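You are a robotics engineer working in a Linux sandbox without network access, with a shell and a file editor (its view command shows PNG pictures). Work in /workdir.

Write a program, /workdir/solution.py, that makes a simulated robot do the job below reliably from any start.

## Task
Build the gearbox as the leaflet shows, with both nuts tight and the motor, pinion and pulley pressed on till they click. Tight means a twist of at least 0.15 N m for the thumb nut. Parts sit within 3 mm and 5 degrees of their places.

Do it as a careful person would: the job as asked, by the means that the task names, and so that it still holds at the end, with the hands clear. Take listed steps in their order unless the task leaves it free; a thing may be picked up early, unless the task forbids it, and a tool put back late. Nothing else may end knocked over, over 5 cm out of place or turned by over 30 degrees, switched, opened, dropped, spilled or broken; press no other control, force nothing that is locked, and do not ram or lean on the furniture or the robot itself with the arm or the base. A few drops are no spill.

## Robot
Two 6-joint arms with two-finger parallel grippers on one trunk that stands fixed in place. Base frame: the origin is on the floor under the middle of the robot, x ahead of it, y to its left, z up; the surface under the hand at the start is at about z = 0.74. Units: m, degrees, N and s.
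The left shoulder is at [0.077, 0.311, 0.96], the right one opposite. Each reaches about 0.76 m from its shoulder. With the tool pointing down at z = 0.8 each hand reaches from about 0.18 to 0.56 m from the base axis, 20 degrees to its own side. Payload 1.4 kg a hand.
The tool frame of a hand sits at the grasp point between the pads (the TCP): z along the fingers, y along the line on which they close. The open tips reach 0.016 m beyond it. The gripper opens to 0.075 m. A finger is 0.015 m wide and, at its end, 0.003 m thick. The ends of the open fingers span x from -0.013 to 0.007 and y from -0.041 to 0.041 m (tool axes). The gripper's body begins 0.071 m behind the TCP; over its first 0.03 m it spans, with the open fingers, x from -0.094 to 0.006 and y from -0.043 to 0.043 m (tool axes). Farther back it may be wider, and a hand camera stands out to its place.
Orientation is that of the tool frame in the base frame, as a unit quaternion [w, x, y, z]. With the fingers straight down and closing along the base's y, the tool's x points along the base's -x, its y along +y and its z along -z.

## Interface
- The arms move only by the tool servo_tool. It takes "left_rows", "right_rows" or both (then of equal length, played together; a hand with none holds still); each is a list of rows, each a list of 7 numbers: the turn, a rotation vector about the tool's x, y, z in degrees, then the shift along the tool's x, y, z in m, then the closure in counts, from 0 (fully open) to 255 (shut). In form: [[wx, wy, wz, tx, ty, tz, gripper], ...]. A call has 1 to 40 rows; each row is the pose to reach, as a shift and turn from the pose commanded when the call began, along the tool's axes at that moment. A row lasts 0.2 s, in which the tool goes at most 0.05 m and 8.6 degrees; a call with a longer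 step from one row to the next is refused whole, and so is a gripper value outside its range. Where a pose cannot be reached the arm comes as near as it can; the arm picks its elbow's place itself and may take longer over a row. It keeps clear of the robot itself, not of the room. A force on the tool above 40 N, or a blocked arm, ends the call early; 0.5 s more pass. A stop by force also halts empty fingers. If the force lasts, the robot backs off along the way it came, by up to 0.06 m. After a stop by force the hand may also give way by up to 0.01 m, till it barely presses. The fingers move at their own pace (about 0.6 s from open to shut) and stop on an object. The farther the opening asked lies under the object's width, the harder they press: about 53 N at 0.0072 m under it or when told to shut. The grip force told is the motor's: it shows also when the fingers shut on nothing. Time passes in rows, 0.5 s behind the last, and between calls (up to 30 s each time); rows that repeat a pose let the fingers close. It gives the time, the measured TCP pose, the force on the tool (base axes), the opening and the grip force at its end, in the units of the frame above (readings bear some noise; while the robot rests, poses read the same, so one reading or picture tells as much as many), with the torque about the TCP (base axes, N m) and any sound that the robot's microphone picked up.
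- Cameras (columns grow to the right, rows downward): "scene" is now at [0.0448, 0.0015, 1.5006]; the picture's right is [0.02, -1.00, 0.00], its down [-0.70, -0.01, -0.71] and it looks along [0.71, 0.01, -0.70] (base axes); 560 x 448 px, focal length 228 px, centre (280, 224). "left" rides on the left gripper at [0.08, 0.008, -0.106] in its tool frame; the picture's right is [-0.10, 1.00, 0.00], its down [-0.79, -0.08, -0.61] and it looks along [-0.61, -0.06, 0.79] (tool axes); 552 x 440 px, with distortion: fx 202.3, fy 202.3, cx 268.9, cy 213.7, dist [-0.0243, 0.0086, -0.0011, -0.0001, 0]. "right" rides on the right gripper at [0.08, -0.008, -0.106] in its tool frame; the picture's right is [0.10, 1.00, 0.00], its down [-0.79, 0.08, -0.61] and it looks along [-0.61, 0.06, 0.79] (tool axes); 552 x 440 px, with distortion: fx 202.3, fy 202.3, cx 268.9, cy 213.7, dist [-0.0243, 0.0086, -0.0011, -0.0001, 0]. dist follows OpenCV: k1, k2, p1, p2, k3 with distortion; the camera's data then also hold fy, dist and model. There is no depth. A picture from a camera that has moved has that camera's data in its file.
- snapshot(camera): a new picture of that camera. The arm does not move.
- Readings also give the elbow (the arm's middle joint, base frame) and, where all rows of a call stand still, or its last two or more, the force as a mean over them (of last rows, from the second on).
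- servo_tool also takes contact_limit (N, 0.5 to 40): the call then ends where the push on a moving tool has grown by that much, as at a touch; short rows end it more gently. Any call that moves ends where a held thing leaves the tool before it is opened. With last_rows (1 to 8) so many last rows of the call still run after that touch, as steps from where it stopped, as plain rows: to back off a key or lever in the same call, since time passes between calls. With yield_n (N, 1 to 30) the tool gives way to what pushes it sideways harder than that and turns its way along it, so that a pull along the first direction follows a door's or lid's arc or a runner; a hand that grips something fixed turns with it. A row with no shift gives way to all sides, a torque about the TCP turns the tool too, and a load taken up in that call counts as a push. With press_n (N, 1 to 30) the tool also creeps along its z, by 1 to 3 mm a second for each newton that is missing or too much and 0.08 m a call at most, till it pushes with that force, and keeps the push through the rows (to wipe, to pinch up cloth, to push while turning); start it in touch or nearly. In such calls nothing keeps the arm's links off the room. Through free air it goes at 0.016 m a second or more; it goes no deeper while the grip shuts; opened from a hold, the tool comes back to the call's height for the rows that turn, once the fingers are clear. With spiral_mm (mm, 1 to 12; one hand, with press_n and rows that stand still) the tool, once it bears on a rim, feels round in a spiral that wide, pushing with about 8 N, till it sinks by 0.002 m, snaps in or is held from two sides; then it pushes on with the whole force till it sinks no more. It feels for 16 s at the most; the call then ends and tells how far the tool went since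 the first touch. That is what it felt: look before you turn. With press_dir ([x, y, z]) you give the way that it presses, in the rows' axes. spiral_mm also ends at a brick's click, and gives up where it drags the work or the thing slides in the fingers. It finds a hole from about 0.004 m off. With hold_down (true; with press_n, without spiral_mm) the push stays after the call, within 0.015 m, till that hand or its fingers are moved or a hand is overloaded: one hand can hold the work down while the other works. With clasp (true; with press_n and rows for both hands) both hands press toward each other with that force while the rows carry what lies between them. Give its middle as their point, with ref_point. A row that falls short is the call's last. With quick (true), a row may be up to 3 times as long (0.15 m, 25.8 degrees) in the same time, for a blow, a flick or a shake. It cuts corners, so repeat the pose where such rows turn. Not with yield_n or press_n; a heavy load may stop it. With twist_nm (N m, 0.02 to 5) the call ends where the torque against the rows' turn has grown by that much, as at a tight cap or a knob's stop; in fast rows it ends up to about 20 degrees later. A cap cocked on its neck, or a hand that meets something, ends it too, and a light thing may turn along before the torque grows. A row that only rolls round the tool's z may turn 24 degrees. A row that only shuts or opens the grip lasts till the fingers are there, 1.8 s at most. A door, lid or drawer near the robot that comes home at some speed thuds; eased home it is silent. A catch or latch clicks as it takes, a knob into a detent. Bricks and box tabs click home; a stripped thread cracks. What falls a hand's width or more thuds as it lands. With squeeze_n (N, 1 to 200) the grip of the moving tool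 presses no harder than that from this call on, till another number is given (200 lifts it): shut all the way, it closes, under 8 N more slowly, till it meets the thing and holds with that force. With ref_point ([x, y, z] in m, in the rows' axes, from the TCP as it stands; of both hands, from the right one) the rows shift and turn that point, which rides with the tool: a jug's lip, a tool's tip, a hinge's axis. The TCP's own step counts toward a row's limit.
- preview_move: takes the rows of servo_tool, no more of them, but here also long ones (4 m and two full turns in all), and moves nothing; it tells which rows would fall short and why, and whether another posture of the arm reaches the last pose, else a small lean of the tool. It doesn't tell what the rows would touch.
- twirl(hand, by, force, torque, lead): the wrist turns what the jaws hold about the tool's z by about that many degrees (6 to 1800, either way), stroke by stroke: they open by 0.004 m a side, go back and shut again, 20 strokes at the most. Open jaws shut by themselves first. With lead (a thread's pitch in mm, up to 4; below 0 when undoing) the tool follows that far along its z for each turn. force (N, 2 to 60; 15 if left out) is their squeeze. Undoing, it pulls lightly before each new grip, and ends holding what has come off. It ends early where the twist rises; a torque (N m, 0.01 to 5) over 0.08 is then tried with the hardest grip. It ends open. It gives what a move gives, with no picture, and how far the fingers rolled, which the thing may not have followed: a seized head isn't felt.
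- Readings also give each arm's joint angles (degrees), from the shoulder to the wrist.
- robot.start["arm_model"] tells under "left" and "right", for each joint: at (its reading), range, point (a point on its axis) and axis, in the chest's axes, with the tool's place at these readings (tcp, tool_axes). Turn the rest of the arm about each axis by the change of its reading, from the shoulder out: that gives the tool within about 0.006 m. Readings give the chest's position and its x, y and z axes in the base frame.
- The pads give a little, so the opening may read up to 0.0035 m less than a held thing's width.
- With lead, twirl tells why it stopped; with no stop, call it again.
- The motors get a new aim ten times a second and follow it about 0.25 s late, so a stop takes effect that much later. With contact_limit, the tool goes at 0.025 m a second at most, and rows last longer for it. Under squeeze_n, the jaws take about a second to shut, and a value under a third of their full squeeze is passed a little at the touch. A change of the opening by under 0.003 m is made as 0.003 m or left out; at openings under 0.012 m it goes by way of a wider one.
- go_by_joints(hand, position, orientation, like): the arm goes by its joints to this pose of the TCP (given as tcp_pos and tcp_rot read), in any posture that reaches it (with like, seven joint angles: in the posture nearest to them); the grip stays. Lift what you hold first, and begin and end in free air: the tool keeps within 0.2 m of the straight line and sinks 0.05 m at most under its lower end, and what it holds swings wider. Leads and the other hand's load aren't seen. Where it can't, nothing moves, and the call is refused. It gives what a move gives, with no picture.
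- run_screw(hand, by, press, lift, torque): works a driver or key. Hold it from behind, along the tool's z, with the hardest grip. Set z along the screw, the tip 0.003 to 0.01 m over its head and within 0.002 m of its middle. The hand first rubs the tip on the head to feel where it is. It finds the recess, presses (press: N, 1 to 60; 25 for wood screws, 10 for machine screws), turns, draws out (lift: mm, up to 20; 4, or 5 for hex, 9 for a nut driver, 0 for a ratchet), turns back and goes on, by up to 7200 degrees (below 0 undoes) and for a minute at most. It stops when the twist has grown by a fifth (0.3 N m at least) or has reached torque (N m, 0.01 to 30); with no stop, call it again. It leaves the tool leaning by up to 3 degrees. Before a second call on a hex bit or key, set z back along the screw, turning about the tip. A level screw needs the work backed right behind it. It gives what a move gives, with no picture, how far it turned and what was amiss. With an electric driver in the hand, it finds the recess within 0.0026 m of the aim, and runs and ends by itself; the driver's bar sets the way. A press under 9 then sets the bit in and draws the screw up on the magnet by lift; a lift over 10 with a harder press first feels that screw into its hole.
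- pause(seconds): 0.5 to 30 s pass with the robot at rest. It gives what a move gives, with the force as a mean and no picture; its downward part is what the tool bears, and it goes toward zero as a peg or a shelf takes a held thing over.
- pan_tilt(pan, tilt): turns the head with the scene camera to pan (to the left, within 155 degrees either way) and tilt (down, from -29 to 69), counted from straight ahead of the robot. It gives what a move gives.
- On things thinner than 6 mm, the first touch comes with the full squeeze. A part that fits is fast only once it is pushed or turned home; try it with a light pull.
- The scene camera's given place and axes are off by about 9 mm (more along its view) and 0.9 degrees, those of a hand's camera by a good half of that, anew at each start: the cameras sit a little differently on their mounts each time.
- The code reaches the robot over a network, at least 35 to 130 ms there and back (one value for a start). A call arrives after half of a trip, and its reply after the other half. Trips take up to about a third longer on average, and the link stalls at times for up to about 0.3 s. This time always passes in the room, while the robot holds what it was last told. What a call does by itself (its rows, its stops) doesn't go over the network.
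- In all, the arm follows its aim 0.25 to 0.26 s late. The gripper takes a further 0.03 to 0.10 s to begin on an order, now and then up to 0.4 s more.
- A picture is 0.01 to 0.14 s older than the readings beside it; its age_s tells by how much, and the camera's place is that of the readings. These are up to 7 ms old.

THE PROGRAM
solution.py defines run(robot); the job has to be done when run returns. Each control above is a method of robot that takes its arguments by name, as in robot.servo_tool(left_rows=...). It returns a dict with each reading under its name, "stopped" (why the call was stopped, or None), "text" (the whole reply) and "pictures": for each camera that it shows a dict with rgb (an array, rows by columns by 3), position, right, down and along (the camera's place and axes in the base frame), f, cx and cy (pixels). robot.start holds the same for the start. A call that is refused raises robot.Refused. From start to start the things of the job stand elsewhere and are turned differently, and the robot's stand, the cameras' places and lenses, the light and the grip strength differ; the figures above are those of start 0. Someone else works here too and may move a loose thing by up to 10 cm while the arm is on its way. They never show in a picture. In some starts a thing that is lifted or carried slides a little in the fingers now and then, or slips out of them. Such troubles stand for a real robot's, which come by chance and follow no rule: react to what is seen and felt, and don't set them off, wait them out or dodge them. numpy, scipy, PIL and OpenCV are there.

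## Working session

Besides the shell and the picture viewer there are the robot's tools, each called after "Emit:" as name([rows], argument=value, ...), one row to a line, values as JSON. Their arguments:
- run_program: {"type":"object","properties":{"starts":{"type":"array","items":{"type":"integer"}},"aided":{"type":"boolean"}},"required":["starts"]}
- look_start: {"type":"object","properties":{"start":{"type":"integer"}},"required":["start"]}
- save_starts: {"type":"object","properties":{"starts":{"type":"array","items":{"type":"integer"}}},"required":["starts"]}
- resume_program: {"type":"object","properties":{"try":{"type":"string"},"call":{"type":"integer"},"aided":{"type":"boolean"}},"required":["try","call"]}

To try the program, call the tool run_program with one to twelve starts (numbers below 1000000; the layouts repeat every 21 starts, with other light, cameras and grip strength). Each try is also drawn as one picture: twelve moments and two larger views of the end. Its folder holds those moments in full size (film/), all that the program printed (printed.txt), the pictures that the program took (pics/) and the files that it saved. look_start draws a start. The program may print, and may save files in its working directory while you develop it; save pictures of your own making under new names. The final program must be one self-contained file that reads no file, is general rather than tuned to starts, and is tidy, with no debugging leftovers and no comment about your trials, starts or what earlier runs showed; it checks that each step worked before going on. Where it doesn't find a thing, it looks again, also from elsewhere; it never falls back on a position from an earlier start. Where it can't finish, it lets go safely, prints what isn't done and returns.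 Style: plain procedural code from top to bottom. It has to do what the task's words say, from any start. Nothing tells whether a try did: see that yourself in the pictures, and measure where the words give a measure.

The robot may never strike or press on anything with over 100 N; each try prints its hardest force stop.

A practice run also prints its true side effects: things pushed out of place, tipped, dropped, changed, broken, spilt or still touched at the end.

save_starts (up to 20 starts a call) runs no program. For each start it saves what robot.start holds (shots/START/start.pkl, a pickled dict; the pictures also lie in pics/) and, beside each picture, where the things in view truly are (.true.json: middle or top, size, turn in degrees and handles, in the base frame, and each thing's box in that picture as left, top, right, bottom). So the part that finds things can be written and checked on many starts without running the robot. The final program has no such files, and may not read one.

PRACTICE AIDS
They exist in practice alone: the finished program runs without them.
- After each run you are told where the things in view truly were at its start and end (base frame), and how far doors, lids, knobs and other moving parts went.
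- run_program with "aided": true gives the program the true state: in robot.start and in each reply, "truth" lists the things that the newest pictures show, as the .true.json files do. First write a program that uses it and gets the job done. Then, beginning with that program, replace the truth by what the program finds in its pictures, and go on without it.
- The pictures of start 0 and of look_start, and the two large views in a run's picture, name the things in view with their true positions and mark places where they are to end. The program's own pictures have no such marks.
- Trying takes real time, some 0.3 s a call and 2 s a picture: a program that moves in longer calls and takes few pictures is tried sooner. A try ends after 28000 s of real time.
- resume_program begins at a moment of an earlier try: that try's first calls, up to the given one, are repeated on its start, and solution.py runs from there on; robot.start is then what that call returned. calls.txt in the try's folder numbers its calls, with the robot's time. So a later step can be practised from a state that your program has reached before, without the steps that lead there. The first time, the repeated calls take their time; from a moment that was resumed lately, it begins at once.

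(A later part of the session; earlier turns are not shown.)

Emit:
run_program(starts=[35,21,26,34,32,48,36,37], aided=true)

```text
start 35: the program ran to its end; ended at 895 s after 447 calls; force stops 0; side effects: gbx plate tipped; picture: runs/016_start35/film.png
truly, at the start (base frame, m): white double gear middle [0.547, 0.27, 0.772], turned -90.0 degrees; yellow double gear middle [0.629, 0.27, 0.772], turned -90.0 degrees; blue double gear middle [0.465, 0.27, 0.772], turned -90.0 degrees; red output gear middle [0.465, -0.22, 0.79], turned -90.0 degrees; long spacer middle [0.575, 0.19, 0.774], turned -90.0 degrees; short spacer middle [0.635, 0.19, 0.77], turned -90.0 degrees; pillar sleeve middle [0.575, -0.145, 0.785], turned -90.0 degrees; pillar sleeve middle [0.635, -0.145, 0.785], turned -90.0 degrees; bridge bar middle [0.65, 0.027, 0.777], turned -90.0 degrees; gearbox motor middle [0.455, 0.19, 0.782], turned -90.0 degrees; pinion gear middle [0.515, 0.19, 0.778], turned -90.0 degrees; thumb nut middle [0.455, -0.145, 0.772], turned -90.0 degrees; thumb nut middle [0.515, -0.145, 0.772], turned -90.0 degrees; output pulley middle [0.56, -0.22, 0.771], turned -90.0 degrees
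truly, at the end (base frame, m): white double gear middle [0.525, 0.074, 0.775], turned -113.0 degrees; short spacer middle [0.538, 0.046, 0.771], turned -89.0 degrees; pillar sleeve middle [0.521, 0.128, 0.78], turned 27.0 degrees; pillar sleeve middle [0.533, -0.056, 0.778], turned -78.0 degrees; bridge bar middle [0.556, 0.034, 0.767], turned -86.0 degrees; gearbox motor middle [0.496, 0.097, 0.792], turned -87.0 degrees; pinion gear middle [0.51, 0.097, 0.786], turned -83.0 degrees; thumb nut middle [0.455, -0.145, 0.772], turned -90.0 degrees; thumb nut middle [0.515, -0.145, 0.772], turned -90.0 degrees; output pulley middle [0.56, -0.22, 0.771], turned -90.0 degrees; gearbox plate middle [0.506, 0.034, 0.788], turned -87.0 degrees; gearbox board middle [0.55, 0.025, 0.759], turned -90.0 degrees
At the bridge: the bridge has slipped out.
At the bridge: the bridge has slipped out.
At the bridge: the pictures do not match the bench.
At the bridge: the pictures do not match the bench.
At the bridge: the pictures do not match the bench.
At the bridge: the pictures do not match the bench.
At the bridge: the pictures do not match the bench.
At the bridge: the pictures do not match the bench.
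At the bridge: the pictures do not match the bench.
At the bridge: the pictures do not match the bench.
At the bridge: the pictures do not match the bench.
At the bridge: the pictures do not match the bench.
Not done: bridge, first nut, second nut, pulley.

start 21: the program ran to its end; ended at 1203 s after 623 calls; force stops 5, the hardest at 40 N; side effects: none; picture: runs/016_start21/film.png
truly, at the start (base frame, m): white double gear middle [0.547, 0.27, 0.772], turned -90.0 degrees; yellow double gear middle [0.629, 0.27, 0.772], turned -90.0 degrees; blue double gear middle [0.465, 0.27, 0.772], turned -90.0 degrees; red output gear middle [0.465, -0.22, 0.79], turned -90.0 degrees; long spacer middle [0.575, 0.19, 0.774], turned -90.0 degrees; short spacer middle [0.635, 0.19, 0.77], turned -90.0 degrees; pillar sleeve middle [0.575, -0.145, 0.785], turned -90.0 degrees; pillar sleeve middle [0.635, -0.145, 0.785], turned -90.0 degrees; bridge bar middle [0.65, 0.028, 0.777], turned -90.0 degrees; gearbox motor middle [0.455, 0.19, 0.782], turned -90.0 degrees; pinion gear middle [0.515, 0.19, 0.778], turned -90.0 degrees; thumb nut middle [0.455, -0.145, 0.772], turned -90.0 degrees; thumb nut middle [0.515, -0.145, 0.772], turned -90.0 degrees; output pulley middle [0.56, -0.22, 0.771], turned -90.0 degrees
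truly, at the end (base frame, m): white double gear middle [0.545, 0.066, 0.799], turned -141.0 degrees; yellow double gear middle [0.545, 0.04, 0.791], turned -141.0 degrees; blue double gear middle [0.545, 0.012, 0.783], turned -141.0 degrees; red output gear middle [0.545, -0.018, 0.802], turned -91.0 degrees; long spacer middle [0.545, 0.066, 0.782], turned -149.0 degrees; short spacer middle [0.545, 0.039, 0.778], turned -90.0 degrees; pillar sleeve middle [0.545, 0.12, 0.793], turned -99.0 degrees; pillar sleeve middle [0.544, -0.065, 0.793], turned -81.0 degrees; bridge bar middle [0.544, 0.027, 0.815], turned -90.0 degrees; gearbox motor middle [0.545, 0.09, 0.79], turned -91.0 degrees; thumb nut middle [0.545, 0.12, 0.825], turned -94.0 degrees; thumb nut middle [0.544, -0.065, 0.825], turned -121.0 degrees; output pulley middle [0.545, -0.018, 0.825], turned -60.0 degrees; gearbox plate middle [0.545, 0.027, 0.797], turned -90.0 degrees; gearbox board middle [0.55, 0.025, 0.759], turned -90.0 degrees
At the bridge: the right arm was stopped (stopped in row 5 (right hand): the force on the tool passed its limit at 40 N (the readings are from after the stop); the commanded pose is now the measured one).
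At the bridge: the right arm was stopped (stopped in row 5 (right hand): the force on the tool passed its limit at 40 N (the readings are from after the stop); the commanded pose is now the measured one).
At the bridge: the right arm was stopped (stopped in row 5 (right hand): the force on the tool passed its limit at 40 N (the readings are from after the stop); the commanded pose is now the measured one).
The gearbox is built.

start 26: the program ran to its end; ended at 1215 s after 640 calls; force stops 0; side effects: none; picture: runs/016_start26/film.png
truly, at the start (base frame, m): white double gear middle [0.547, 0.27, 0.772], turned -90.0 degrees; yellow double gear middle [0.629, 0.27, 0.772], turned -90.0 degrees; blue double gear middle [0.465, 0.27, 0.772], turned -90.0 degrees; red output gear middle [0.465, -0.22, 0.79], turned -90.0 degrees; long spacer middle [0.575, 0.19, 0.774], turned -90.0 degrees; short spacer middle [0.635, 0.19, 0.77], turned -90.0 degrees; pillar sleeve middle [0.575, -0.145, 0.785], turned -90.0 degrees; pillar sleeve middle [0.635, -0.145, 0.785], turned -90.0 degrees; bridge bar middle [0.65, 0.027, 0.777], turned -90.0 degrees; gearbox motor middle [0.455, 0.19, 0.782], turned -90.0 degrees; pinion gear middle [0.515, 0.19, 0.778], turned -90.0 degrees; thumb nut middle [0.455, -0.145, 0.772], turned -90.0 degrees; thumb nut middle [0.515, -0.145, 0.772], turned -90.0 degrees; output pulley middle [0.56, -0.22, 0.771], turned -90.0 degrees
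truly, at the end (base frame, m): white double gear middle [0.545, 0.065, 0.799], turned -141.0 degrees; yellow double gear middle [0.545, 0.04, 0.791], turned -140.0 degrees; blue double gear middle [0.545, 0.012, 0.783], turned -101.0 degrees; red output gear middle [0.545, -0.019, 0.802], turned -91.0 degrees; long spacer middle [0.545, 0.066, 0.782], turned -40.0 degrees; short spacer middle [0.545, 0.04, 0.778], turned -86.0 degrees; pillar sleeve middle [0.546, 0.12, 0.793], turned -97.0 degrees; pillar sleeve middle [0.544, -0.065, 0.793], turned -92.0 degrees; bridge bar middle [0.544, 0.026, 0.815], turned -90.0 degrees; gearbox motor middle [0.545, 0.09, 0.79], turned -91.0 degrees; pinion gear middle [0.545, 0.09, 0.805], turned -98.0 degrees; thumb nut middle [0.544, -0.065, 0.825], turned -128.0 degrees; thumb nut middle [0.545, 0.12, 0.825], turned -99.0 degrees; output pulley middle [0.545, -0.019, 0.825], turned -60.0 degrees; gearbox plate middle [0.545, 0.027, 0.797], turned -90.0 degrees; gearbox board middle [0.55, 0.025, 0.759], turned -90.0 degrees
The gearbox is built.

start 34: the program ran to its end; ended at 1186 s after 598 calls; force stops 0; side effects: none; picture: runs/016_start34/film.png
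truly, at the start (base frame, m): white double gear middle [0.547, 0.27, 0.772], turned -90.0 degrees; yellow double gear middle [0.629, 0.27, 0.772], turned -90.0 degrees; blue double gear middle [0.465, 0.27, 0.772], turned -90.0 degrees; red output gear middle [0.465, -0.22, 0.79], turned -90.0 degrees; long spacer middle [0.575, 0.19, 0.774], turned -90.0 degrees; short spacer middle [0.635, 0.19, 0.77], turned -90.0 degrees; pillar sleeve middle [0.575, -0.145, 0.785], turned -90.0 degrees; pillar sleeve middle [0.635, -0.145, 0.785], turned -90.0 degrees; bridge bar middle [0.65, 0.028, 0.777], turned -90.0 degrees; gearbox motor middle [0.455, 0.19, 0.782], turned -90.0 degrees; pinion gear middle [0.515, 0.19, 0.778], turned -90.0 degrees; thumb nut middle [0.455, -0.145, 0.772], turned -90.0 degrees; thumb nut middle [0.515, -0.145, 0.772], turned -90.0 degrees; output pulley middle [0.56, -0.22, 0.771], turned -90.0 degrees
truly, at the end (base frame, m): white double gear middle [0.545, 0.066, 0.799], turned -140.0 degrees; yellow double gear middle [0.545, 0.04, 0.791], turned -141.0 degrees; blue double gear middle [0.545, 0.012, 0.783], turned -100.0 degrees; red output gear middle [0.545, -0.018, 0.802], turned -91.0 degrees; long spacer middle [0.545, 0.066, 0.782], turned -148.0 degrees; short spacer middle [0.545, 0.04, 0.778], turned -90.0 degrees; pillar sleeve middle [0.546, 0.12, 0.793], turned -97.0 degrees; pillar sleeve middle [0.544, -0.065, 0.793], turned -93.0 degrees; bridge bar middle [0.544, 0.028, 0.815], turned -90.0 degrees; gearbox motor middle [0.545, 0.09, 0.79], turned -90.0 degrees; pinion gear middle [0.545, 0.09, 0.805], turned -112.0 degrees; thumb nut middle [0.544, -0.065, 0.825], turned -128.0 degrees; thumb nut middle [0.546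, 0.12, 0.825], turned -102.0 degrees; output pulley middle [0.545, -0.018, 0.825], turned -70.0 degrees; gearbox plate middle [0.545, 0.027, 0.797], turned -90.0 degrees; gearbox board middle [0.55, 0.025, 0.759], turned -90.0 degrees
The gearbox is built.

start 32: the program ran to its end; ended at 1212 s after 618 calls; force stops 0; side effects: none; picture: runs/016_start32/film.png
truly, at the start (base frame, m): white double gear middle [0.547, 0.27, 0.772], turned -90.0 degrees; yellow double gear middle [0.629, 0.27, 0.772], turned -90.0 degrees; blue double gear middle [0.465, 0.27, 0.772], turned -90.0 degrees; red output gear middle [0.465, -0.22, 0.79], turned -90.0 degrees; long spacer middle [0.575, 0.19, 0.774], turned -90.0 degrees; short spacer middle [0.635, 0.19, 0.77], turned -90.0 degrees; pillar sleeve middle [0.575, -0.145, 0.785], turned -90.0 degrees; pillar sleeve middle [0.635, -0.145, 0.785], turned -90.0 degrees; bridge bar middle [0.65, 0.027, 0.777], turned -90.0 degrees; gearbox motor middle [0.455, 0.19, 0.782], turned -90.0 degrees; pinion gear middle [0.515, 0.19, 0.778], turned -90.0 degrees; thumb nut middle [0.455, -0.145, 0.772], turned -90.0 degrees; thumb nut middle [0.515, -0.145, 0.772], turned -90.0 degrees; output pulley middle [0.56, -0.22, 0.771], turned -90.0 degrees
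truly, at the end (base frame, m): white double gear middle [0.545, 0.066, 0.799], turned -140.0 degrees; yellow double gear middle [0.545, 0.04, 0.791], turned -141.0 degrees; blue double gear middle [0.545, 0.012, 0.783], turned -101.0 degrees; red output gear middle [0.545, -0.018, 0.802], turned -91.0 degrees; long spacer middle [0.545, 0.066, 0.782], turned -148.0 degrees; short spacer middle [0.545, 0.04, 0.778], turned -89.0 degrees; pillar sleeve middle [0.545, 0.12, 0.793], turned -97.0 degrees; pillar sleeve middle [0.544, -0.065, 0.793], turned -91.0 degrees; bridge bar middle [0.544, 0.028, 0.815], turned -90.0 degrees; gearbox motor middle [0.545, 0.09, 0.79], turned -91.0 degrees; pinion gear middle [0.545, 0.09, 0.805], turned -100.0 degrees; thumb nut middle [0.544, -0.065, 0.825], turned -127.0 degrees; thumb nut middle [0.546, 0.12, 0.825], turned -113.0 degrees; output pulley middle [0.545, -0.018, 0.825], turned -60.0 degrees; gearbox plate middle [0.545, 0.027, 0.797], turned -90.0 degrees; gearbox board middle [0.55, 0.025, 0.759], turned -90.0 degrees
The gearbox is built.

start 48: the program ran to its end; ended at 1126 s after 608 calls; force stops 0; side effects: none; picture: runs/016_start48/film.png
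truly, at the start (base frame, m): white double gear middle [0.547, 0.27, 0.772], turned -90.0 degrees; yellow double gear middle [0.629, 0.27, 0.772], turned -90.0 degrees; blue double gear middle [0.465, 0.27, 0.772], turned -90.0 degrees; red output gear middle [0.465, -0.22, 0.79], turned -90.0 degrees; long spacer middle [0.575, 0.19, 0.774], turned -90.0 degrees; short spacer middle [0.635, 0.19, 0.77], turned -90.0 degrees; pillar sleeve middle [0.575, -0.145, 0.785], turned -90.0 degrees; pillar sleeve middle [0.635, -0.145, 0.785], turned -90.0 degrees; bridge bar middle [0.65, 0.027, 0.777], turned -90.0 degrees; gearbox motor middle [0.455, 0.19, 0.782], turned -90.0 degrees; pinion gear middle [0.515, 0.19, 0.778], turned -90.0 degrees; thumb nut middle [0.455, -0.145, 0.772], turned -90.0 degrees; thumb nut middle [0.515, -0.145, 0.772], turned -90.0 degrees; output pulley middle [0.56, -0.22, 0.771], turned -90.0 degrees
truly, at the end (base frame, m): white double gear middle [0.545, 0.066, 0.799], turned -140.0 degrees; yellow double gear middle [0.545, 0.04, 0.791], turned -141.0 degrees; blue double gear middle [0.545, 0.012, 0.783], turned -100.0 degrees; red output gear middle [0.544, -0.018, 0.802], turned -90.0 degrees; long spacer middle [0.545, 0.066, 0.782], turned -38.0 degrees; short spacer middle [0.545, 0.04, 0.778], turned -89.0 degrees; pillar sleeve middle [0.545, 0.12, 0.793], turned -100.0 degrees; pillar sleeve middle [0.544, -0.065, 0.793], turned -82.0 degrees; bridge bar middle [0.544, 0.028, 0.815], turned -90.0 degrees; gearbox motor middle [0.545, 0.09, 0.79], turned -90.0 degrees; pinion gear middle [0.545, 0.09, 0.805], turned -104.0 degrees; thumb nut middle [0.544, -0.065, 0.825], turned -128.0 degrees; thumb nut middle [0.545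, 0.12, 0.825], turned -107.0 degrees; output pulley middle [0.544, -0.018, 0.825], turned -70.0 degrees; gearbox plate middle [0.545, 0.027, 0.797], turned -90.0 degrees; gearbox board middle [0.55, 0.025, 0.759], turned -90.0 degrees
The gearbox is built.

start 36: the program ran to its end; ended at 1147 s after 583 calls; force stops 0; side effects: none; picture: runs/016_start36/film.png
truly, at the start (base frame, m): white double gear middle [0.547, 0.27, 0.772], turned -90.0 degrees; yellow double gear middle [0.629, 0.27, 0.772], turned -90.0 degrees; blue double gear middle [0.465, 0.27, 0.772], turned -90.0 degrees; red output gear middle [0.465, -0.22, 0.79], turned -90.0 degrees; long spacer middle [0.575, 0.19, 0.774], turned -90.0 degrees; short spacer middle [0.635, 0.19, 0.77], turned -90.0 degrees; pillar sleeve middle [0.575, -0.145, 0.785], turned -90.0 degrees; pillar sleeve middle [0.635, -0.145, 0.785], turned -90.0 degrees; bridge bar middle [0.65, 0.027, 0.777], turned -90.0 degrees; gearbox motor middle [0.455, 0.19, 0.782], turned -90.0 degrees; pinion gear middle [0.515, 0.19, 0.778], turned -90.0 degrees; thumb nut middle [0.455, -0.145, 0.772], turned -90.0 degrees; thumb nut middle [0.515, -0.145, 0.772], turned -90.0 degrees; output pulley middle [0.56, -0.22, 0.771], turned -90.0 degrees
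truly, at the end (base frame, m): white double gear middle [0.545, 0.066, 0.799], turned -140.0 degrees; yellow double gear middle [0.545, 0.04, 0.791], turned -150.0 degrees; blue double gear middle [0.545, 0.012, 0.783], turned -100.0 degrees; red output gear middle [0.545, -0.018, 0.802], turned -91.0 degrees; long spacer middle [0.545, 0.066, 0.782], turned -149.0 degrees; short spacer middle [0.545, 0.04, 0.778], turned -89.0 degrees; pillar sleeve middle [0.545, 0.12, 0.793], turned -97.0 degrees; pillar sleeve middle [0.544, -0.065, 0.793], turned -90.0 degrees; bridge bar middle [0.544, 0.028, 0.815], turned -90.0 degrees; gearbox motor middle [0.545, 0.09, 0.79], turned -91.0 degrees; thumb nut middle [0.544, -0.065, 0.825], turned -133.0 degrees; thumb nut middle [0.545, 0.12, 0.825], turned -100.0 degrees; output pulley middle [0.545, -0.018, 0.825], turned -60.0 degrees; gearbox plate middle [0.545, 0.027, 0.797], turned -90.0 degrees; gearbox board middle [0.55, 0.025, 0.759], turned -90.0 degrees
The gearbox is built.

start 37: the program ran to its end; ended at 1079 s after 397 calls; force stops 0; side effects: none; picture: runs/016_start37/film.png
truly, at the start (base frame, m): white double gear middle [0.547, 0.27, 0.772], turned -90.0 degrees; yellow double gear middle [0.629, 0.27, 0.772], turned -90.0 degrees; blue double gear middle [0.465, 0.27, 0.772], turned -90.0 degrees; red output gear middle [0.465, -0.22, 0.79], turned -90.0 degrees; long spacer middle [0.575, 0.19, 0.774], turned -90.0 degrees; pillar sleeve middle [0.575, -0.145, 0.785], turned -90.0 degrees; pillar sleeve middle [0.635, -0.145, 0.785], turned -90.0 degrees; bridge bar middle [0.65, 0.027, 0.777], turned -90.0 degrees; gearbox motor middle [0.455, 0.19, 0.782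], turned -90.0 degrees; pinion gear middle [0.515, 0.19, 0.778], turned -90.0 degrees; thumb nut middle [0.455, -0.145, 0.772], turned -90.0 degrees; thumb nut middle [0.515, -0.145, 0.772], turned -90.0 degrees; output pulley middle [0.56, -0.22, 0.771], turned -90.0 degrees; gearbox plate middle [0.545, 0.028, 0.797], turned -90.0 degrees; gearbox board middle [0.55, 0.025, 0.759], turned -90.0 degrees
truly, at the end (base frame, m): white double gear middle [0.547, 0.27, 0.772], turned -90.0 degrees; yellow double gear middle [0.629, 0.27, 0.772], turned -90.0 degrees; blue double gear middle [0.465, 0.27, 0.772], turned -90.0 degrees; red output gear middle [0.465, -0.22, 0.79], turned -90.0 degrees; long spacer middle [0.544, 0.066, 0.782], turned -150.0 degrees; short spacer middle [0.635, 0.19, 0.77], turned -90.0 degrees; pillar sleeve middle [0.575, -0.145, 0.785], turned -90.0 degrees; pillar sleeve middle [0.635, -0.145, 0.785], turned -90.0 degrees; bridge bar middle [0.65, 0.027, 0.777], turned -90.0 degrees; gearbox motor middle [0.544, 0.09, 0.79], turned -90.0 degrees; pinion gear middle [0.544, 0.09, 0.805], turned -99.0 degrees; thumb nut middle [0.455, -0.145, 0.772], turned -90.0 degrees; thumb nut middle [0.515, -0.145, 0.772], turned -90.0 degrees; output pulley middle [0.56, -0.22, 0.771], turned -90.0 degrees; gearbox plate middle [0.545, 0.028, 0.797], turned -90.0 degrees; gearbox board middle [0.55, 0.025, 0.759], turned -90.0 degrees
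At the short spacer: the short spacer is not where it was.
At the short spacer: the short spacer is not to be seen.
At the short spacer: the short spacer is not to be seen.
At the short spacer: the short spacer is not to be seen.
At the short spacer: the short spacer is not to be seen.
At the short spacer: the short spacer is not to be seen.
At the short spacer: the short spacer is not to be seen.
At the short spacer: the short spacer is not to be seen.
At the short spacer: the short spacer is not to be seen.
At the short spacer: the short spacer is not to be seen.
At the short spacer: the short spacer is not to be seen.
At the short spacer: the short spacer is not to be seen.
Not done: short spacer, red gear, blue gear, yellow gear, white gear, first sleeve, second sleeve, bridge, first nut, second nut, pulley.
```

```bash
cd /workdir; grep -n "=====\|FAIL\|pick\|gap\|put down\|LEFT" runs/016_start35/dev.txt | cut -c1-220 | tail -40
```

```text
191:[243 444 2498]    seat [-0.38 -0.08  0.46] F [3.8, 3.6, 2.5] M [-0.06, 0.06, 0.01] lead [-0.01  1.22  0.95  2.07 -0.72 -0.11] gap 12.5 55.2
194:[250 449 2543] LEFT first sleeve 1 [0.12 0.36 0.23] [-0.36 -0.18] fast False err [ 0.52 -0.23  0.23] tilt 0 yaw -97.0
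196:[250 449 2546] ===== second sleeve right tilt 42 19.999999999999996 20 True
200:[256 465 2577] pick [  85.07 -170.29   -0.  ] off [-0.6   1.74 -0.38]
201:[257 467 2586] gap 12.1 54.8
207:[265 479 2638]    down [ 0.42  0.27 53.58] F [1.2, 0.7, 4.5] M [-0.05, 0.16, 0.01] lead [ 0.17  0.64  1.13 -1.35  0.26  0.12] gap 12.1 55.3
208:[266 482 2668]    wiggle [-1.66 -0.93 47.78] F [-2.4, -1.3, 1.0] M [0.06, -0.08, 0.03] lead [-0.01  0.77  0.58  2.84 -0.12  0.03] gap 12.1 55.1
209:[267 486 2689]    seat [-1.39 -0.48 -0.84] F [-3.8, -2.7, 1.0] M [-0.01, -0.11, 0.0] lead [-0.04  0.98  0.62  2.   -0.18 -0.05] gap 12.1 55.6
212:[274 491 2711] LEFT second sleeve 1 [-0.34  0.    0.09] [-0.36 -0.05] fast False err [0.06 0.46 0.09] tilt 0 yaw -91.0
214:[274 491 2712] ===== bridge left tilt 51 -89.99999999999999 -90 True
225:[290 523 2794] pick [100.2    2.47   9.78] off [ 2.8  -0.59 -1.6 ]
226:[291 524 2803] gap 20.299999999999997 55.0
227:[292 526 2816] FAILURE the bridge has slipped out 
233:[302 548 2896] ===== bridge left tilt 49 -90.0 -90 True
245:[313 581 3001] pick [86.09  5.59  9.9 ] off [ 1.08 -0.76 -0.35]
246:[314 582 3004] gap 20.7 55.2
261:[325 599 3072]    down [-0.33 -0.33 13.71] F [-1.4, 1.9, 1.3] M [-0.02, 0.06, -0.01] lead [ 0.18  0.82  0.02 -0.44  0.35  0.31] gap 20.7 55.0
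262:[326 602 3106]    wiggle [-0.71  2.08  5.95] F [4.9, -2.5, 1.1] M [0.02, 0.08, -0.04] lead [-0.04  0.85  0.16  3.33  0.14  0.42] gap 20.7 55.3
263:[327 604 3120]    seat [2.21 0.41 1.31] F [0.8, -0.1, 4.1] M [-0.06, -0.18, 0.16] lead [-0.01  1.09  0.86  2.23  0.27  0.6 ] gap 18.3 55.1
264:[328 604 3138] FAILURE the bridge has slipped out 
363:[373 715 3792] ===== bridge left tilt 45 -89.99999999999999 -90 True
385:[383 751 4258] FAILURE the pictures do not match the bench 
387:[383 751 4258] ===== bridge left tilt 45 -89.99999999999999 -90 True
408:[390 766 4510] FAILURE the pictures do not match the bench 
410:[390 766 4510] ===== bridge left tilt 45 -89.99999999999999 -90 True
431:[397 782 4733] FAILURE the pictures do not match the bench 
433:[397 782 4733] ===== bridge left tilt 45 -89.99999999999999 -90 True
454:[404 798 4937] FAILURE the pictures do not match the bench 
456:[404 798 4938] ===== bridge left tilt 45 -89.99999999999999 -90 True
477:[411 814 5187] FAILURE the pictures do not match the bench 
479:[411 814 5187] ===== bridge left tilt 45 -89.99999999999999 -90 True
500:[418 829 5443] FAILURE the pictures do not match the bench 
502:[418 829 5443] ===== bridge left tilt 45 -89.99999999999999 -90 True
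523:[425 844 5607] FAILURE the pictures do not match the bench 
525:[425 844 5608] ===== bridge left tilt 45 -89.99999999999999 -90 True
546:[432 860 5776] FAILURE the pictures do not match the bench 
548:[432 860 5776] ===== bridge left tilt 45 -89.99999999999999 -90 True
569:[439 874 6030] FAILURE the pictures do not match the bench 
571:[439 874 6030] ===== bridge left tilt 45 -89.99999999999999 -90 True
592:[446 886 6179] FAILURE the pictures do not match the bench 
```

View /workdir/runs/016_start35/film.png

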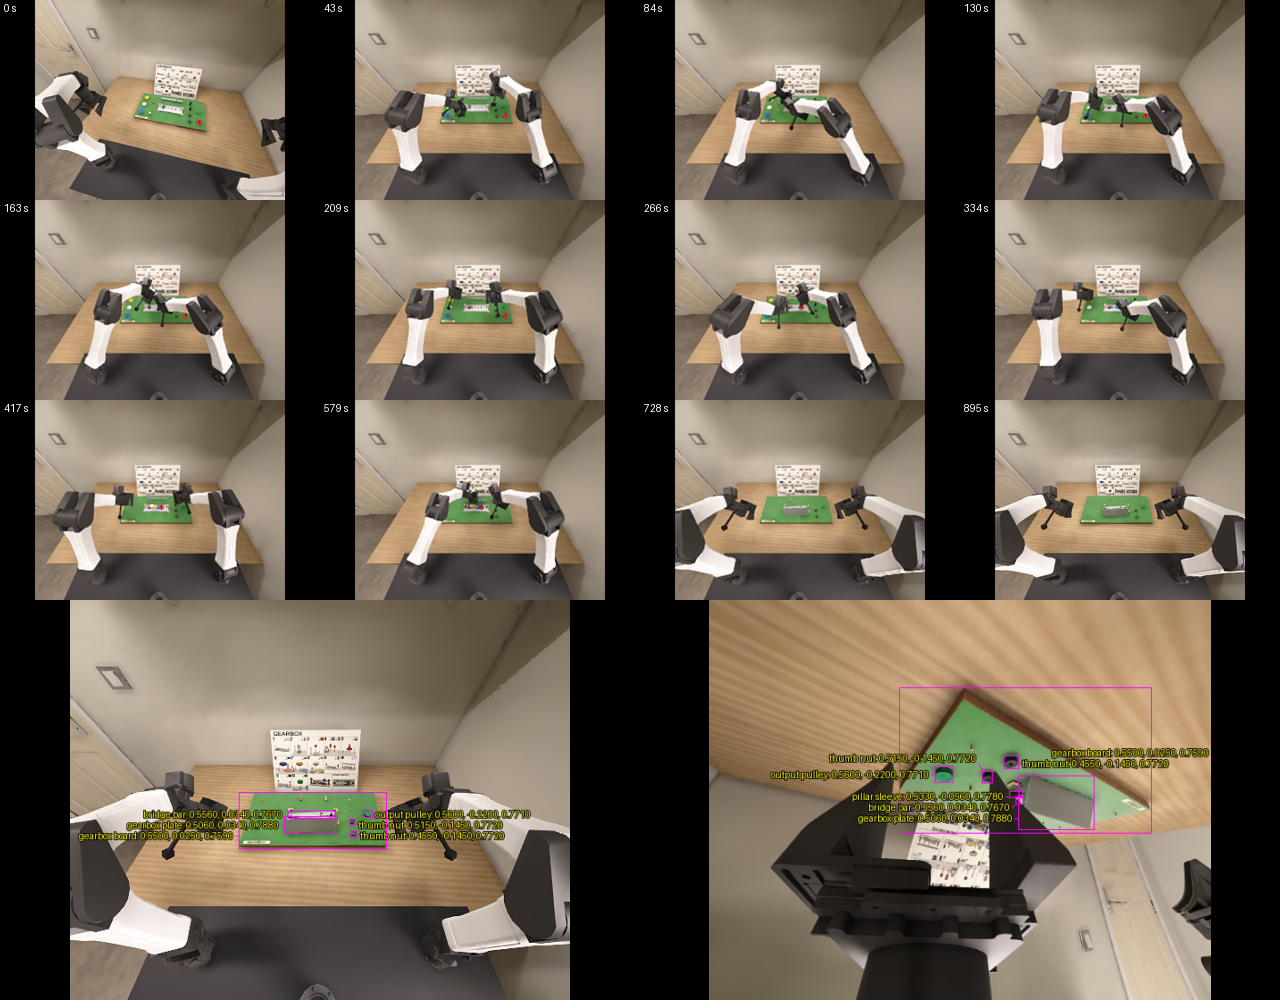

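```bash
cd /workdir; sed -n 213,290p runs/016_start35/dev.txt | cut -c1-230; cat /tmp/q3.py /tmp/q1.py
```

```text
[274 491 2712]    plan value 14.9
[274 491 2712] ===== bridge left tilt 51 -89.99999999999999 -90 True
[276 503 2730]    watch (array([ -49.03, -187.93,  105.41]), np.float64(-35.0))
[279 507 2740]       unseen left [('motor', 0.33, 49.0)]
[281 510 2747]       fit left 0.02 0.61 4.5 []
[281 510 2747]    look failed left 0.02
[283 512 2752]       fit left 0.02 0.66 4.5 []
[283 512 2752]    settle [ 5.16 -1.55 -0.07] [-0.32 -0.88  0.09]
[284 514 2756]    settle [-0.92  0.7  -3.65] [0.12 0.19 0.14]
[285 516 2761]    settle [-0.63 -0.61 -2.45] [ 0.03  0.27 -0.18]
[286 517 2767]    settle [-2.03  0.4   0.5 ] [ 0.1   0.25 -0.05]
[287 519 2777]    settle [-0.41  0.7  -1.95] [ 0.17  0.19 -0.  ]
[290 523 2794] pick [100.2    2.47   9.78] off [ 2.8  -0.59 -1.6 ]
[291 524 2803] gap 20.299999999999997 55.0
[292 526 2816] FAILURE the bridge has slipped out 
[302 548 2893]    seek bridge [('0.44', 0, [88.0, 5.0, 13.0]), ('-0.31', 0, [-10.0, 8.0, 55.0])]
[302 548 2895]    seek bridge [('0.44', 0, [88.0, 5.0, 13.0]), ('-0.31', 0, [-10.0, 8.0, 55.0])]
[302 548 2896]    try bridge 0.44 0.98 tip 0 yaw -1 [86.34  5.63 12.33] err [0.34 0.63 0.33] tilt 0 yaw -91.0
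[302 548 2896] inspect bridge 4 True [86.34  5.63 12.33] tip 0 yaw -1 err [0.34 0.63 0.33] tilt 0 yaw -91.0
[302 548 2896]    plan value 16.7
[302 548 2896] ===== bridge left tilt 49 -90.0 -90 True
[303 568 2928]    watch (array([ -49.05, -187.91,  105.35]), np.float64(-35.0))
[308 574 2950]       fit left 0.02 0.55 3.2 []
[308 574 2950]    look failed left 0.02
[310 576 2962]       fit left 0.02 0.60 3.1 []
[310 576 2963]       fit left 0.5 0.60 0.6 []
[310 576 2963]       fit left 0.5 0.59 0.6 []
[310 576 2963]       fit left 0.5 0.60 0.6 []
[310 576 2963]       fit left 0.5 0.24 2.7 []
[310 576 2964]       fit left 0.5 0.59 0.6 []
[310 576 2964]    settle [ 4.88  2.19 -0.96] [-0.   -0.78  0.06]
[311 579 2986]    settle [-0.14  0.66  0.73] [-0.08 -0.05  0.2 ]
[313 581 3001] pick [86.09  5.59  9.9 ] off [ 1.08 -0.76 -0.35]
[314 582 3004] gap 20.7 55.2
[316 584 3014]       fit left 0.02 0.57 1.8 []
[316 584 3014]    look failed left 0.02
[318 586 3020]       fit left 0.02 0.56 1.7 []
[318 586 3020]       fit left 0.5 0.60 0.5 []
[318 586 3021]       fit left 0.5 0.60 0.5 []
[318 586 3021]       fit left 0.5 0.60 0.5 []
[318 586 3021]       fit left 0.5 0.22 2.8 []
[318 586 3022]       fit left 0.5 0.60 0.5 []
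[319 592 3040]    watch (array([ -49.05, -187.91,  105.35]), np.float64(-35.0))
[321 592 3043]       unseen right [('bridge', 0.23, 56.0)]
[321 592 3043]    held [[0.94, 218.0], [0.23, 56.0]] [ 3.75  3.93 21.94] tilt [-0.05 -0.54] yaw 0.3 in hand [ 5.76 -1.1  13.71] 45.2 err [ 1.26 -0.11  0.47] tilt 1 yaw -90.0
[321 592 3043]    settle [-3.75 -3.93 -1.94] [-0.54  0.05 -0.28]
[322 594 3049]    settle [1.26 0.66 4.65] [ 0.01 -0.16 -0.22]
[323 596 3057]    settle [ 0.02  1.06 -1.19] [-0.15 -0.09  0.09]
[325 599 3072]    down [-0.33 -0.33 13.71] F [-1.4, 1.9, 1.3] M [-0.02, 0.06, -0.01] lead [ 0.18  0.82  0.02 -0.44  0.35  0.31] gap 20.7 55.0
[326 602 3106]    wiggle [-0.71  2.08  5.95] F [4.9, -2.5, 1.1] M [0.02, 0.08, -0.04] lead [-0.04  0.85  0.16  3.33  0.14  0.42] gap 20.7 55.3
[327 604 3120]    seat [2.21 0.41 1.31] F [0.8, -0.1, 4.1] M [-0.06, -0.18, 0.16] lead [-0.01  1.09  0.86  2.23  0.27  0.6 ] gap 18.3 55.1
[328 604 3138] FAILURE the bridge has slipped out 
[332 613 3165]       fit left 0.02 0.53 0.9 []
[332 613 3165]    look failed left 0.02
[334 614 3169]       fit left 0.02 0.52 1.0 []
[334 614 3170]       fit left 0.5 0.53 0.4 []
[334 614 3170]       fit left 0.5 0.53 0.4 []
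[334 614 3171]       fit left 0.5 0.53 0.4 []
[334 614 3171]       fit left 0.5 0.53 0.4 []
[334 614 3171]       fit left 0.5 0.53 0.4 []
[334 614 3171]       unseen left [('short spacer', 0.21, 15.0), ('red gear', 0.01, 79.0), ('blue gear', 0.09, 40.0), ('yellow gear', 0.08, 36.0), ('first sleeve', 0.0, 38.0), ('second sleeve', 0.06, 37.0), ('first nut', 0.22, 37.0
[336 620 3185]       fit right 0.02 0.53 1.3 []
[336 620 3185]    look failed right 0.02
[338 622 3189]       fit right 0.02 0.53 1.4 []
[338 622 3189]       fit right 0.5 0.53 0.5 []
[338 622 3190]       fit right 0.5 0.52 0.5 []
[338 622 3190]       fit right 0.5 0.54 0.5 []
[338 622 3190]       fit right 0.5 0.53 0.5 []
[338 622 3191]       fit right 0.5 0.53 0.5 []
[338 622 3191]       unseen right [('pinion', 0.0, 21.0), ('long spacer', 0.0, 16.0), ('red gear', 0.06, 45.0), ('blue gear', 0.08, 41.0), ('yellow gear', 0.17, 54.0), ('white gear', 0.14, 56.0), ('first sleeve', 0.02, 36.0), ('se
[340 628 3203]       fit left 0.02 0.55 1.2 []
[340 628 3203]    look failed left 0.02
[342 629 3208]       fit left 0.02 0.53 1.0 []
[342 629 3208]       fit left 0.5 0.55 0.5 []
[342 629 3208]       fit left 0.5 0.55 0.5 []
[342 629 3209]       fit left 0.5 0.55 0.5 []
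[342 629 3209]       fit left 0.5 0.55 0.5 []
[342 629 3209]       fit left 0.5 0.55 0.5 []
import os,sys
os.environ['SRC']='a-i'
sys.path.insert(0,'/workdir/dev')
from off import *
L=read_log(sys.argv[1])
for i in range(int(sys.argv[2]),int(sys.argv[3])):
    n,k,r,aims=L[i]
    hs=[a[:-5] for a in k if 'rows' in a]
    if not hs: print(i,n,k); continue
    h=hs[0];ja=np.delete(np.array(r[h+'_joint angles']),2)
    print(i,h,len(k[h+'_rows']),'p',(np.array(r[h+'_tcp_pos'])*1000-[550,25,765]).round(1),'q',ja,'lead',(np.degrees(L[i+1][3][h])-ja).round(1),'F',r[h+'_ft_force'],'M',r[h+'_moment'],'gap',r[h+'_finger_gap'],r['stopped'] or '',r.get('heard') or '')
import os,sys
os.environ['SRC']='a-i'
sys.path.insert(0,'/workdir/dev')
from off import *
L=read_log(sys.argv[1])
for i in range(int(sys.argv[2]),int(sys.argv[3])):
    n,k,r,aims=L[i]
    print('----',i,n,{a:b for a,b in k.items() if 'rows' not in a})
    h=None
    for a,b in k.items():
        if 'rows' in a:
            h=a[:-5]; print(np.array(b)*[1,1,1,1000,1000,1000,1])
    if h:
        print('\n'.join(l for l in r['text'].split('\n') if not l.startswith((OTHER[h],'chest','head',h+' joints allow',h+'_elbow'))))
        print('aim before',np.degrees(aims[h]).round(1))
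```

```bash
cd /workdir; grep -n "===== bridge" runs/016_start21/dev.txt | head -1; awk '/===== bridge/{f=1} /===== first nut/{f=0} f' runs/016_start21/dev.txt | cut -c1-230
```

```text
252:[295 502 2863] ===== bridge right tilt 47 89.99999999999999 90 True
[295 502 2863] ===== bridge right tilt 47 89.99999999999999 90 True
[297 513 2882]    watch (array([-49.28, 182.91, 111.14]), np.float64(35.0))
[300 517 2893]       fit right 0.02 0.21 1.0 []
[300 517 2893]    look failed right 0.02
[302 519 2897]       fit right 0.02 0.23 1.1 []
[302 519 2897]       fit right 0.5 0.69 2.8 []
[304 523 2914]       fit right 0.02 0.17 2.2 []
[304 523 2914]    look failed right 0.02
[306 525 2928]       fit right 0.02 0.13 1.1 []
[306 525 2928]       fit right 0.5 0.71 4.8 []
[306 525 2929]       fit right 0.5 0.70 4.8 []
[306 525 2929]       fit right 0.5 0.63 4.3 []
[306 525 2929]       unseen right [('long spacer', 0.22, 25.0), ('short spacer', 0.19, 16.0), ('red gear', 0.15, 155.0), ('blue gear', 0.23, 105.0)]
[306 525 2929]    refit ('right',) bridge 0.42 252 [  0.85 265.  ] [-0.06  6.99  0.01]
[306 525 2929]    settle [ 7.43 -1.83 -3.6 ] [-1.63  2.44 -1.24]
[307 525 2955] STOP stopped in row 5 (right hand): the force on the tool passed its limit at 40 N (the readings are from after the stop); the commanded pose is now the measured one []
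[307 528 2955] FAILURE the right arm was stopped (stopped in row 5 (right hand): the force on the tool passed its limit at 40 N (the readings are from after the stop); the commanded pose is now the measured one) 
[307 528 2955]    plan value 16.8
[307 528 2955] ===== bridge left tilt 49 -90.0 -90 True
[308 528 2968] STOP stopped in row 6 (right hand): the force on the tool passed its limit at 40 N (the readings are from after the stop); the commanded pose is now the measured one []
[310 532 2973] STOP stopped in row 5 (right hand): the force on the tool passed its limit at 40 N (the readings are from after the stop); the commanded pose is now the measured one []
[310 533 2974] FAILURE the right arm was stopped (stopped in row 5 (right hand): the force on the tool passed its limit at 40 N (the readings are from after the stop); the commanded pose is now the measured one) 
[310 533 2974]    plan value 16.8
[310 533 2974] ===== bridge left tilt 49 -90.0 -90 True
[313 536 2989] STOP stopped in row 5 (right hand): the force on the tool passed its limit at 40 N (the readings are from after the stop); the commanded pose is now the measured one []
[313 538 2989] FAILURE the right arm was stopped (stopped in row 5 (right hand): the force on the tool passed its limit at 40 N (the readings are from after the stop); the commanded pose is now the measured one) 
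[313 538 2989]    plan value 17.7
[313 538 2989] ===== bridge right tilt 48 89.99999999999999 90 True
[314 538 3006] STOP stopped in row 6 (right hand): the force on the tool passed its limit at 40 N (the readings are from after the stop); the commanded pose is now the measured one []
[316 543 3025]    watch (array([-49.28, 182.9 , 111.14]), np.float64(35.0))
[317 543 3027]       fit right 0.02 0.13 1.2 []
[317 543 3027]    look failed right 0.02
[319 545 3030]       fit right 0.02 0.43 3.7 []
[319 545 3030]       fit right 0.5 0.73 2.0 []
[319 545 3031]    refit ('right',) bridge 0.42 222 [  0.93 226.  ] [ 0.16 -6.31  0.  ]
[321 548 3039]       fit right 0.02 0.16 1.0 []
[321 548 3039]    look failed right 0.02
[323 550 3043]       fit right 0.02 0.16 1.1 []
[323 550 3043]       fit right 0.5 0.69 2.1 []
[323 550 3043]    settle [ 1.69 -2.86 -6.18] [-0.31  0.93  0.08]
[324 552 3050]    settle [-2.39 -2.42 -1.24] [-0.18  0.49 -0.21]
[325 554 3063]    settle [-1.1   1.34  0.74] [ 0.21 -0.35  0.16]
[327 556 3076] pick [100.41   3.1    9.75] off [ 2.96 -0.27 -0.86]
[328 557 3088] gap 21.3 52.6
[330 559 3101]       fit right 0.02 0.17 1.2 []
[330 559 3101]    look failed right 0.02
[332 561 3107]       fit right 0.02 0.20 1.1 []
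[332 561 3107]       fit right 0.5 0.59 2.9 []
[332 561 3107]       fit right 0.5 0.28 1.8 []
[332 561 3108]       fit right 0.5 0.23 1.6 []
[332 561 3108]       fit right 0.5 0.72 4.0 []
[333 566 3124]    watch (array([-49.28, 182.9 , 111.14]), np.float64(35.0))
[334 566 3125]       fit right 0.02 0.18 0.7 []
[334 566 3125]    look failed right 0.02
[337 568 3135]    held [[0.85, 245.0], [0.5, 60.0]] [21.67  4.82 25.23] tilt [0.18 0.05] yaw -0.4 in hand [ 1.61  0.92 15.47] 45.2 err [1.18 0.57 1.75] tilt 1 yaw -90.0
[337 568 3135]    settle [-21.67  -4.82  -5.23] [ 0.05 -0.18  0.4 ]
[338 570 3143]    settle [ 0.78 -1.26  5.39] [ 0.19 -0.22 -0.05]
[339 572 3150]    settle [1.38 1.67 3.1 ] [ 0.41 -0.31  0.03]
[341 575 3165]    down [ 1.77  0.01 14.16] F [-1.1, 0.1, 2.1] M [-0.04, 0.04, -0.02] lead [-0.21  0.56  0.86 -1.38 -0.6  -0.21] gap 20.9 53.0
[342 578 3204]    wiggle [-1.57 -2.33  4.72] F [0.0, 0.7, 1.0] M [0.01, 0.04, 0.14] lead [-0.11  0.66  0.56  3.05  0.16  0.4 ] gap 20.9 52.9
[343 579 3219]    seat [-0.78 -2.51 -2.3 ] F [-5.2, -2.0, 2.3] M [0.22, -0.04, -0.05] lead [0.07 1.12 0.55 2.23 0.39 0.12] gap 20.9 52.1
[344 580 3230]    watch (array([-49.28, 182.9 , 111.14]), np.float64(35.0))
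[346 580 3241]       unseen left [('first sleeve', 0.16, 45.0)]
[346 580 3241]    held [[0.73, 216.0], [0.91, 46.0]] [-0.5  -1.12  0.27] tilt [0.53 0.08] yaw -0.1 in hand [ 1.73  0.91 15.17] 44.7 err [ 0.03 -0.37 -0.21] tilt 2 yaw -90.0
[350 584 3261]       unseen left [('first sleeve', 0.13, 43.0)]
[350 584 3261] LEFT bridge 1 [-0.65 -1.47  0.23] [0.19 0.35] fast False err [-0.14 -0.71  0.76] tilt 0 yaw -90.0
[350 584 3264]    plan value 34.5
```

```bash
cd /workdir; python3 /tmp/q3.py 016_start35 274 293 | cut -c1-260; python3 /tmp/q3.py 016_start35 310 331 | cut -c1-260
```

```text
274 right 18 p [-165.4 -330.4  143. ] q [ -2.9   1.5 120.4  35.2  79.3 -27.7] lead [-0.2 -0.2  0.6 -0.4 -0.2 -0.4] F [1.0, 1.6, 0.5] M [-0.03, 0.08, -0.03] gap 0.0222  
275 left 24 p [81.8  8.8 51.1] q [ 19.4  64.5  52.5  27.8  55.1 -71.9] lead [-0.2  0.7  0.6 -0.8 -0.3 -0.1] F [-0.3, -0.1, 1.5] M [0.03, 0.09, 0.05] gap 0.0316  
276 right 17 p [ -48.2 -185.9  104.5] q [ 26.1  31.6  94.1  31.  125.9  51.3] lead [ 0.3  0.5  0.7 -0.8  0.7  0.2] F [0.3, -0.9, 1.5] M [0.01, 0.1, 0.03] gap 0.0749  
277 snapshot {'camera': 'right'}
278 snapshot {'camera': 'left'}
279 left 9 p [99.8 10.8 15.6] q [ 18.7  74.4  40.7  30.4  54.9 -72.7] lead [-0.2  0.8 -0.4 -0.9 -0.4 -0.1] F [-7.0, 2.3, 1.2] M [0.07, 0.07, 0.06] gap 0.0316  
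280 snapshot {'camera': 'left'}
281 pause {'seconds': 0.5}
282 snapshot {'camera': 'left'}
283 left 5 p [105.7   8.6  18.8] q [ 18.7  75.6  38.1  30.8  54.8 -72.7] lead [-0.2  0.7 -0.  -0.3 -0.3  0. ] F [-4.8, 1.4, 2.6] M [0.04, 0.04, -0.02] gap 0.0316  
284 left 5 p [105.1   9.9  17.5] q [ 18.7  75.1  39.4  29.9  55.1 -72.5] lead [-0.2  1.3 -0.8  0.1 -0.5 -0.1] F [-3.3, 0.5, 2.6] M [0.05, 0.05, 0.04] gap 0.0316  
285 left 5 p [106.4   8.9  14.5] q [ 18.6  76.3  37.8  30.4  54.8 -72.6] lead [-0.1  0.6  0.1  0.1 -0.3 -0.1] F [-5.9, 1.2, 2.8] M [0.08, 0.0, 0.03] gap 0.0316  
286 left 5 p [104.6   8.7  16.9] q [ 18.7  75.3  39.4  29.8  54.8 -72.4] lead [-0.2  1.3 -1.1  0.7 -0.3 -0.3] F [3.3, -1.3, 0.4] M [0.05, 0.05, 0.05] gap 0.0316  
287 left 5 p [104.2   9.1  16.5] q [ 18.7  75.1  39.7  29.7  55.  -72.5] lead [-0.2  1.9 -1.9  1.1 -0.4 -0.3] F [-2.4, -0.1, 1.4] M [0.06, 0.03, 0.05] gap 0.0316  
288 left 2 p [106.7   8.7  13.4] q [ 18.6  76.6  37.5  30.2  54.7 -72.7] lead [-0.1  0.4  0.3  0.6 -0.1 -0.1] F [3.1, -0.5, 0.9] M [0.04, 0.05, 0.04] gap 0.0246  
289 left 1 p [106.9   8.7  13.3] q [ 18.6  76.7  37.4  30.3  54.7 -72.7] lead [-0.1  0.4  0.5  0.3 -0.1 -0.1] F [0.9, -0.1, 1.7] M [0.06, 0.07, 0.02] gap 0.0246  
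290 left 2 p [107.2   8.8  13.5] q [ 18.6  76.6  37.6  30.1  54.7 -72.8] lead [-0.1  0.5  0.3  0.5 -0.1 -0. ] F [3.5, -0.6, 0.9] M [0.06, 0.08, 0.08] gap 0.0203  
291 left 7 p [105.6   9.7  29.5] q [ 18.5  76.2  34.2  35.   54.3 -73. ] lead [-0.1 -2.5  1.8 -1.6  0.2  0.1] F [5.3, -1.5, -2.2] M [-0.01, 0.01, 0.0] gap 0.0043  
292 left 2 p [103.3   9.4  27.5] q [ 18.6  76.2  34.4  35.3  54.3 -73. ] lead [-0.2 -2.5  1.6 -1.9  0.2  0.1] F [-0.7, 0.2, -0.7] M [0.04, -0.03, -0.02] gap 0.014  
310 left 5 p [90.2 12.  14.7] q [ 18.6  73.7  41.6  32.4  53.6 -72.9] lead [-0.4  0.5  0.8 -0.7 -0.4 -0.1] F [-4.2, 0.7, 2.4] M [0.03, 0.06, 0.05] gap 0.032  
311 left 2 p [90.6 12.  15. ] q [ 18.5  73.7  41.6  32.3  53.6 -72.9] lead [-0.3  0.5  0.8 -0.6 -0.4 -0.1] F [-2.1, 0.1, 1.7] M [0.03, 0.05, 0.03] gap 0.025  
312 left 1 p [91.1 11.9 15. ] q [ 18.5  73.5  42.   31.9  53.6 -72.9] lead [-0.2  0.9  0.4 -0.5 -0.4 -0.1] F [-1.9, -0.5, 1.5] M [0.03, 0.07, 0.02] gap 0.025  
313 left 2 p [92.1 11.7 14.9] q [ 18.5  73.4  42.6  31.   53.6 -72.9] lead [-0.2  1.  -0.2  0.4 -0.4 -0.1] F [0.3, -1.0, 1.1] M [0.0, -0.04, -0.01] gap 0.0207  
314 left 7 p [91.6 12.8 34.5] q [ 18.4  71.7  41.3  34.2  53.6 -72.9] lead [-0.1 -1.3 -0.6  0.1 -0.5 -0.2] F [2.5, -0.6, -2.9] M [0.04, -0.07, 0.02] gap 0.0207  
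315 snapshot {'camera': 'left'}
316 pause {'seconds': 0.5}
317 snapshot {'camera': 'left'}
318 left 16 p [-0.4 13.4 73.9] q [ 22.2  43.8  85.7  15.5  56.7 -68.7] lead [ 0.2 -0.8  0.5 -1.1  0.1  0.6] F [4.0, -1.1, -0.7] M [0.03, -0.04, -0.05] gap 0.0207  
319 snapshot {'camera': 'left'}
320 snapshot {'camera': 'right'}
321 left 5 p [-5.3  9.3 67.2] q [ 22.7  43.9  87.6  13.   56.5 -67.9] lead [ 0.1  0.6 -0.3  0.  -0.1  0. ] F [3.2, 0.3, 2.2] M [0.06, 0.08, -0.11] gap 0.0207  
322 left 5 p [-4.  9. 73.] q [ 22.7  43.6  86.4  14.7  56.4 -68.3] lead [-0.   0.6  0.3 -0.7 -0.1  0. ] F [0.8, 0.1, 1.1] M [0.05, 0.08, 0.01] gap 0.0207  
323 left 5 p [-4.7 10.5 71.8] q [ 22.4  43.6  87.   14.2  55.9 -68.6] lead [ 0.2  0.6  0.1 -0.6  0.3  0.4] F [1.0, 0.6, 1.5] M [0.02, 0.03, -0.03] gap 0.0207  
324 left 5 p [-4.3  9.9 65.4] q [ 22.4  44.2  87.5  12.7  55.9 -68.6] lead [ 0.2  0.8  0.1 -0.5  0.3  0.4] F [-1.4, 1.9, 1.3] M [-0.02, 0.06, -0.01] gap 0.0207  
325 left 13 p [-4.8 12.2 57.8] q [ 22.5  44.8  88.   12.   56.9 -68.3] lead [0.  0.8 0.2 3.3 0.2 0.4] F [4.9, -2.5, 1.1] M [0.02, 0.08, -0.04] gap 0.0207  
326 left 3 p [-1.9 10.6 53. ] q [ 22.6  45.6  88.1  10.5  56.8 -68.5] lead [-0.1  1.2  0.7  2.3  0.2  0.6] F [0.8, -0.1, 4.1] M [-0.06, -0.18, 0.16] gap 0.0183  
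327 left 2 p [-1.  14.  55.5] q [ 22.3  45.2  88.2  10.8  57.  -68.8] lead [ 0.2  0.7  0.1  0.2 -0.6  0.7] F [-1.1, 0.3, 0.5] M [0.0, -0.11, 0.02] gap 0.0039  
328 left 2 p [-2.  13.7 54.9] q [ 22.3  45.2  88.3  10.7  56.9 -68.3] lead [ 0.2  0.7 -0.   0.3 -0.5  0.2] F [-1.2, 0.6, 0.0] M [0.02, -0.01, 0.01] gap 0.014  
329 left 8 p [-15.2  12.9  90.6] q [ 22.9  38.9  91.   13.5  56.8 -67.7] lead [ 0.2 -0.9  0.5  0.2  0.7  0.4] F [5.0, -1.1, -0.8] M [-0.03, -0.05, -0.05] gap 0.014  
330 left 21 p [-126.7  195.1  123.7] q [ 12.9  17.7 104.8  39.4  91.   -0.4] lead [-0.1  0.6  0.5 -0.5  0.2  0.3] F [0.2, -0.8, 2.1] M [-0.02, 0.03, -0.03] gap 0.0749  
```

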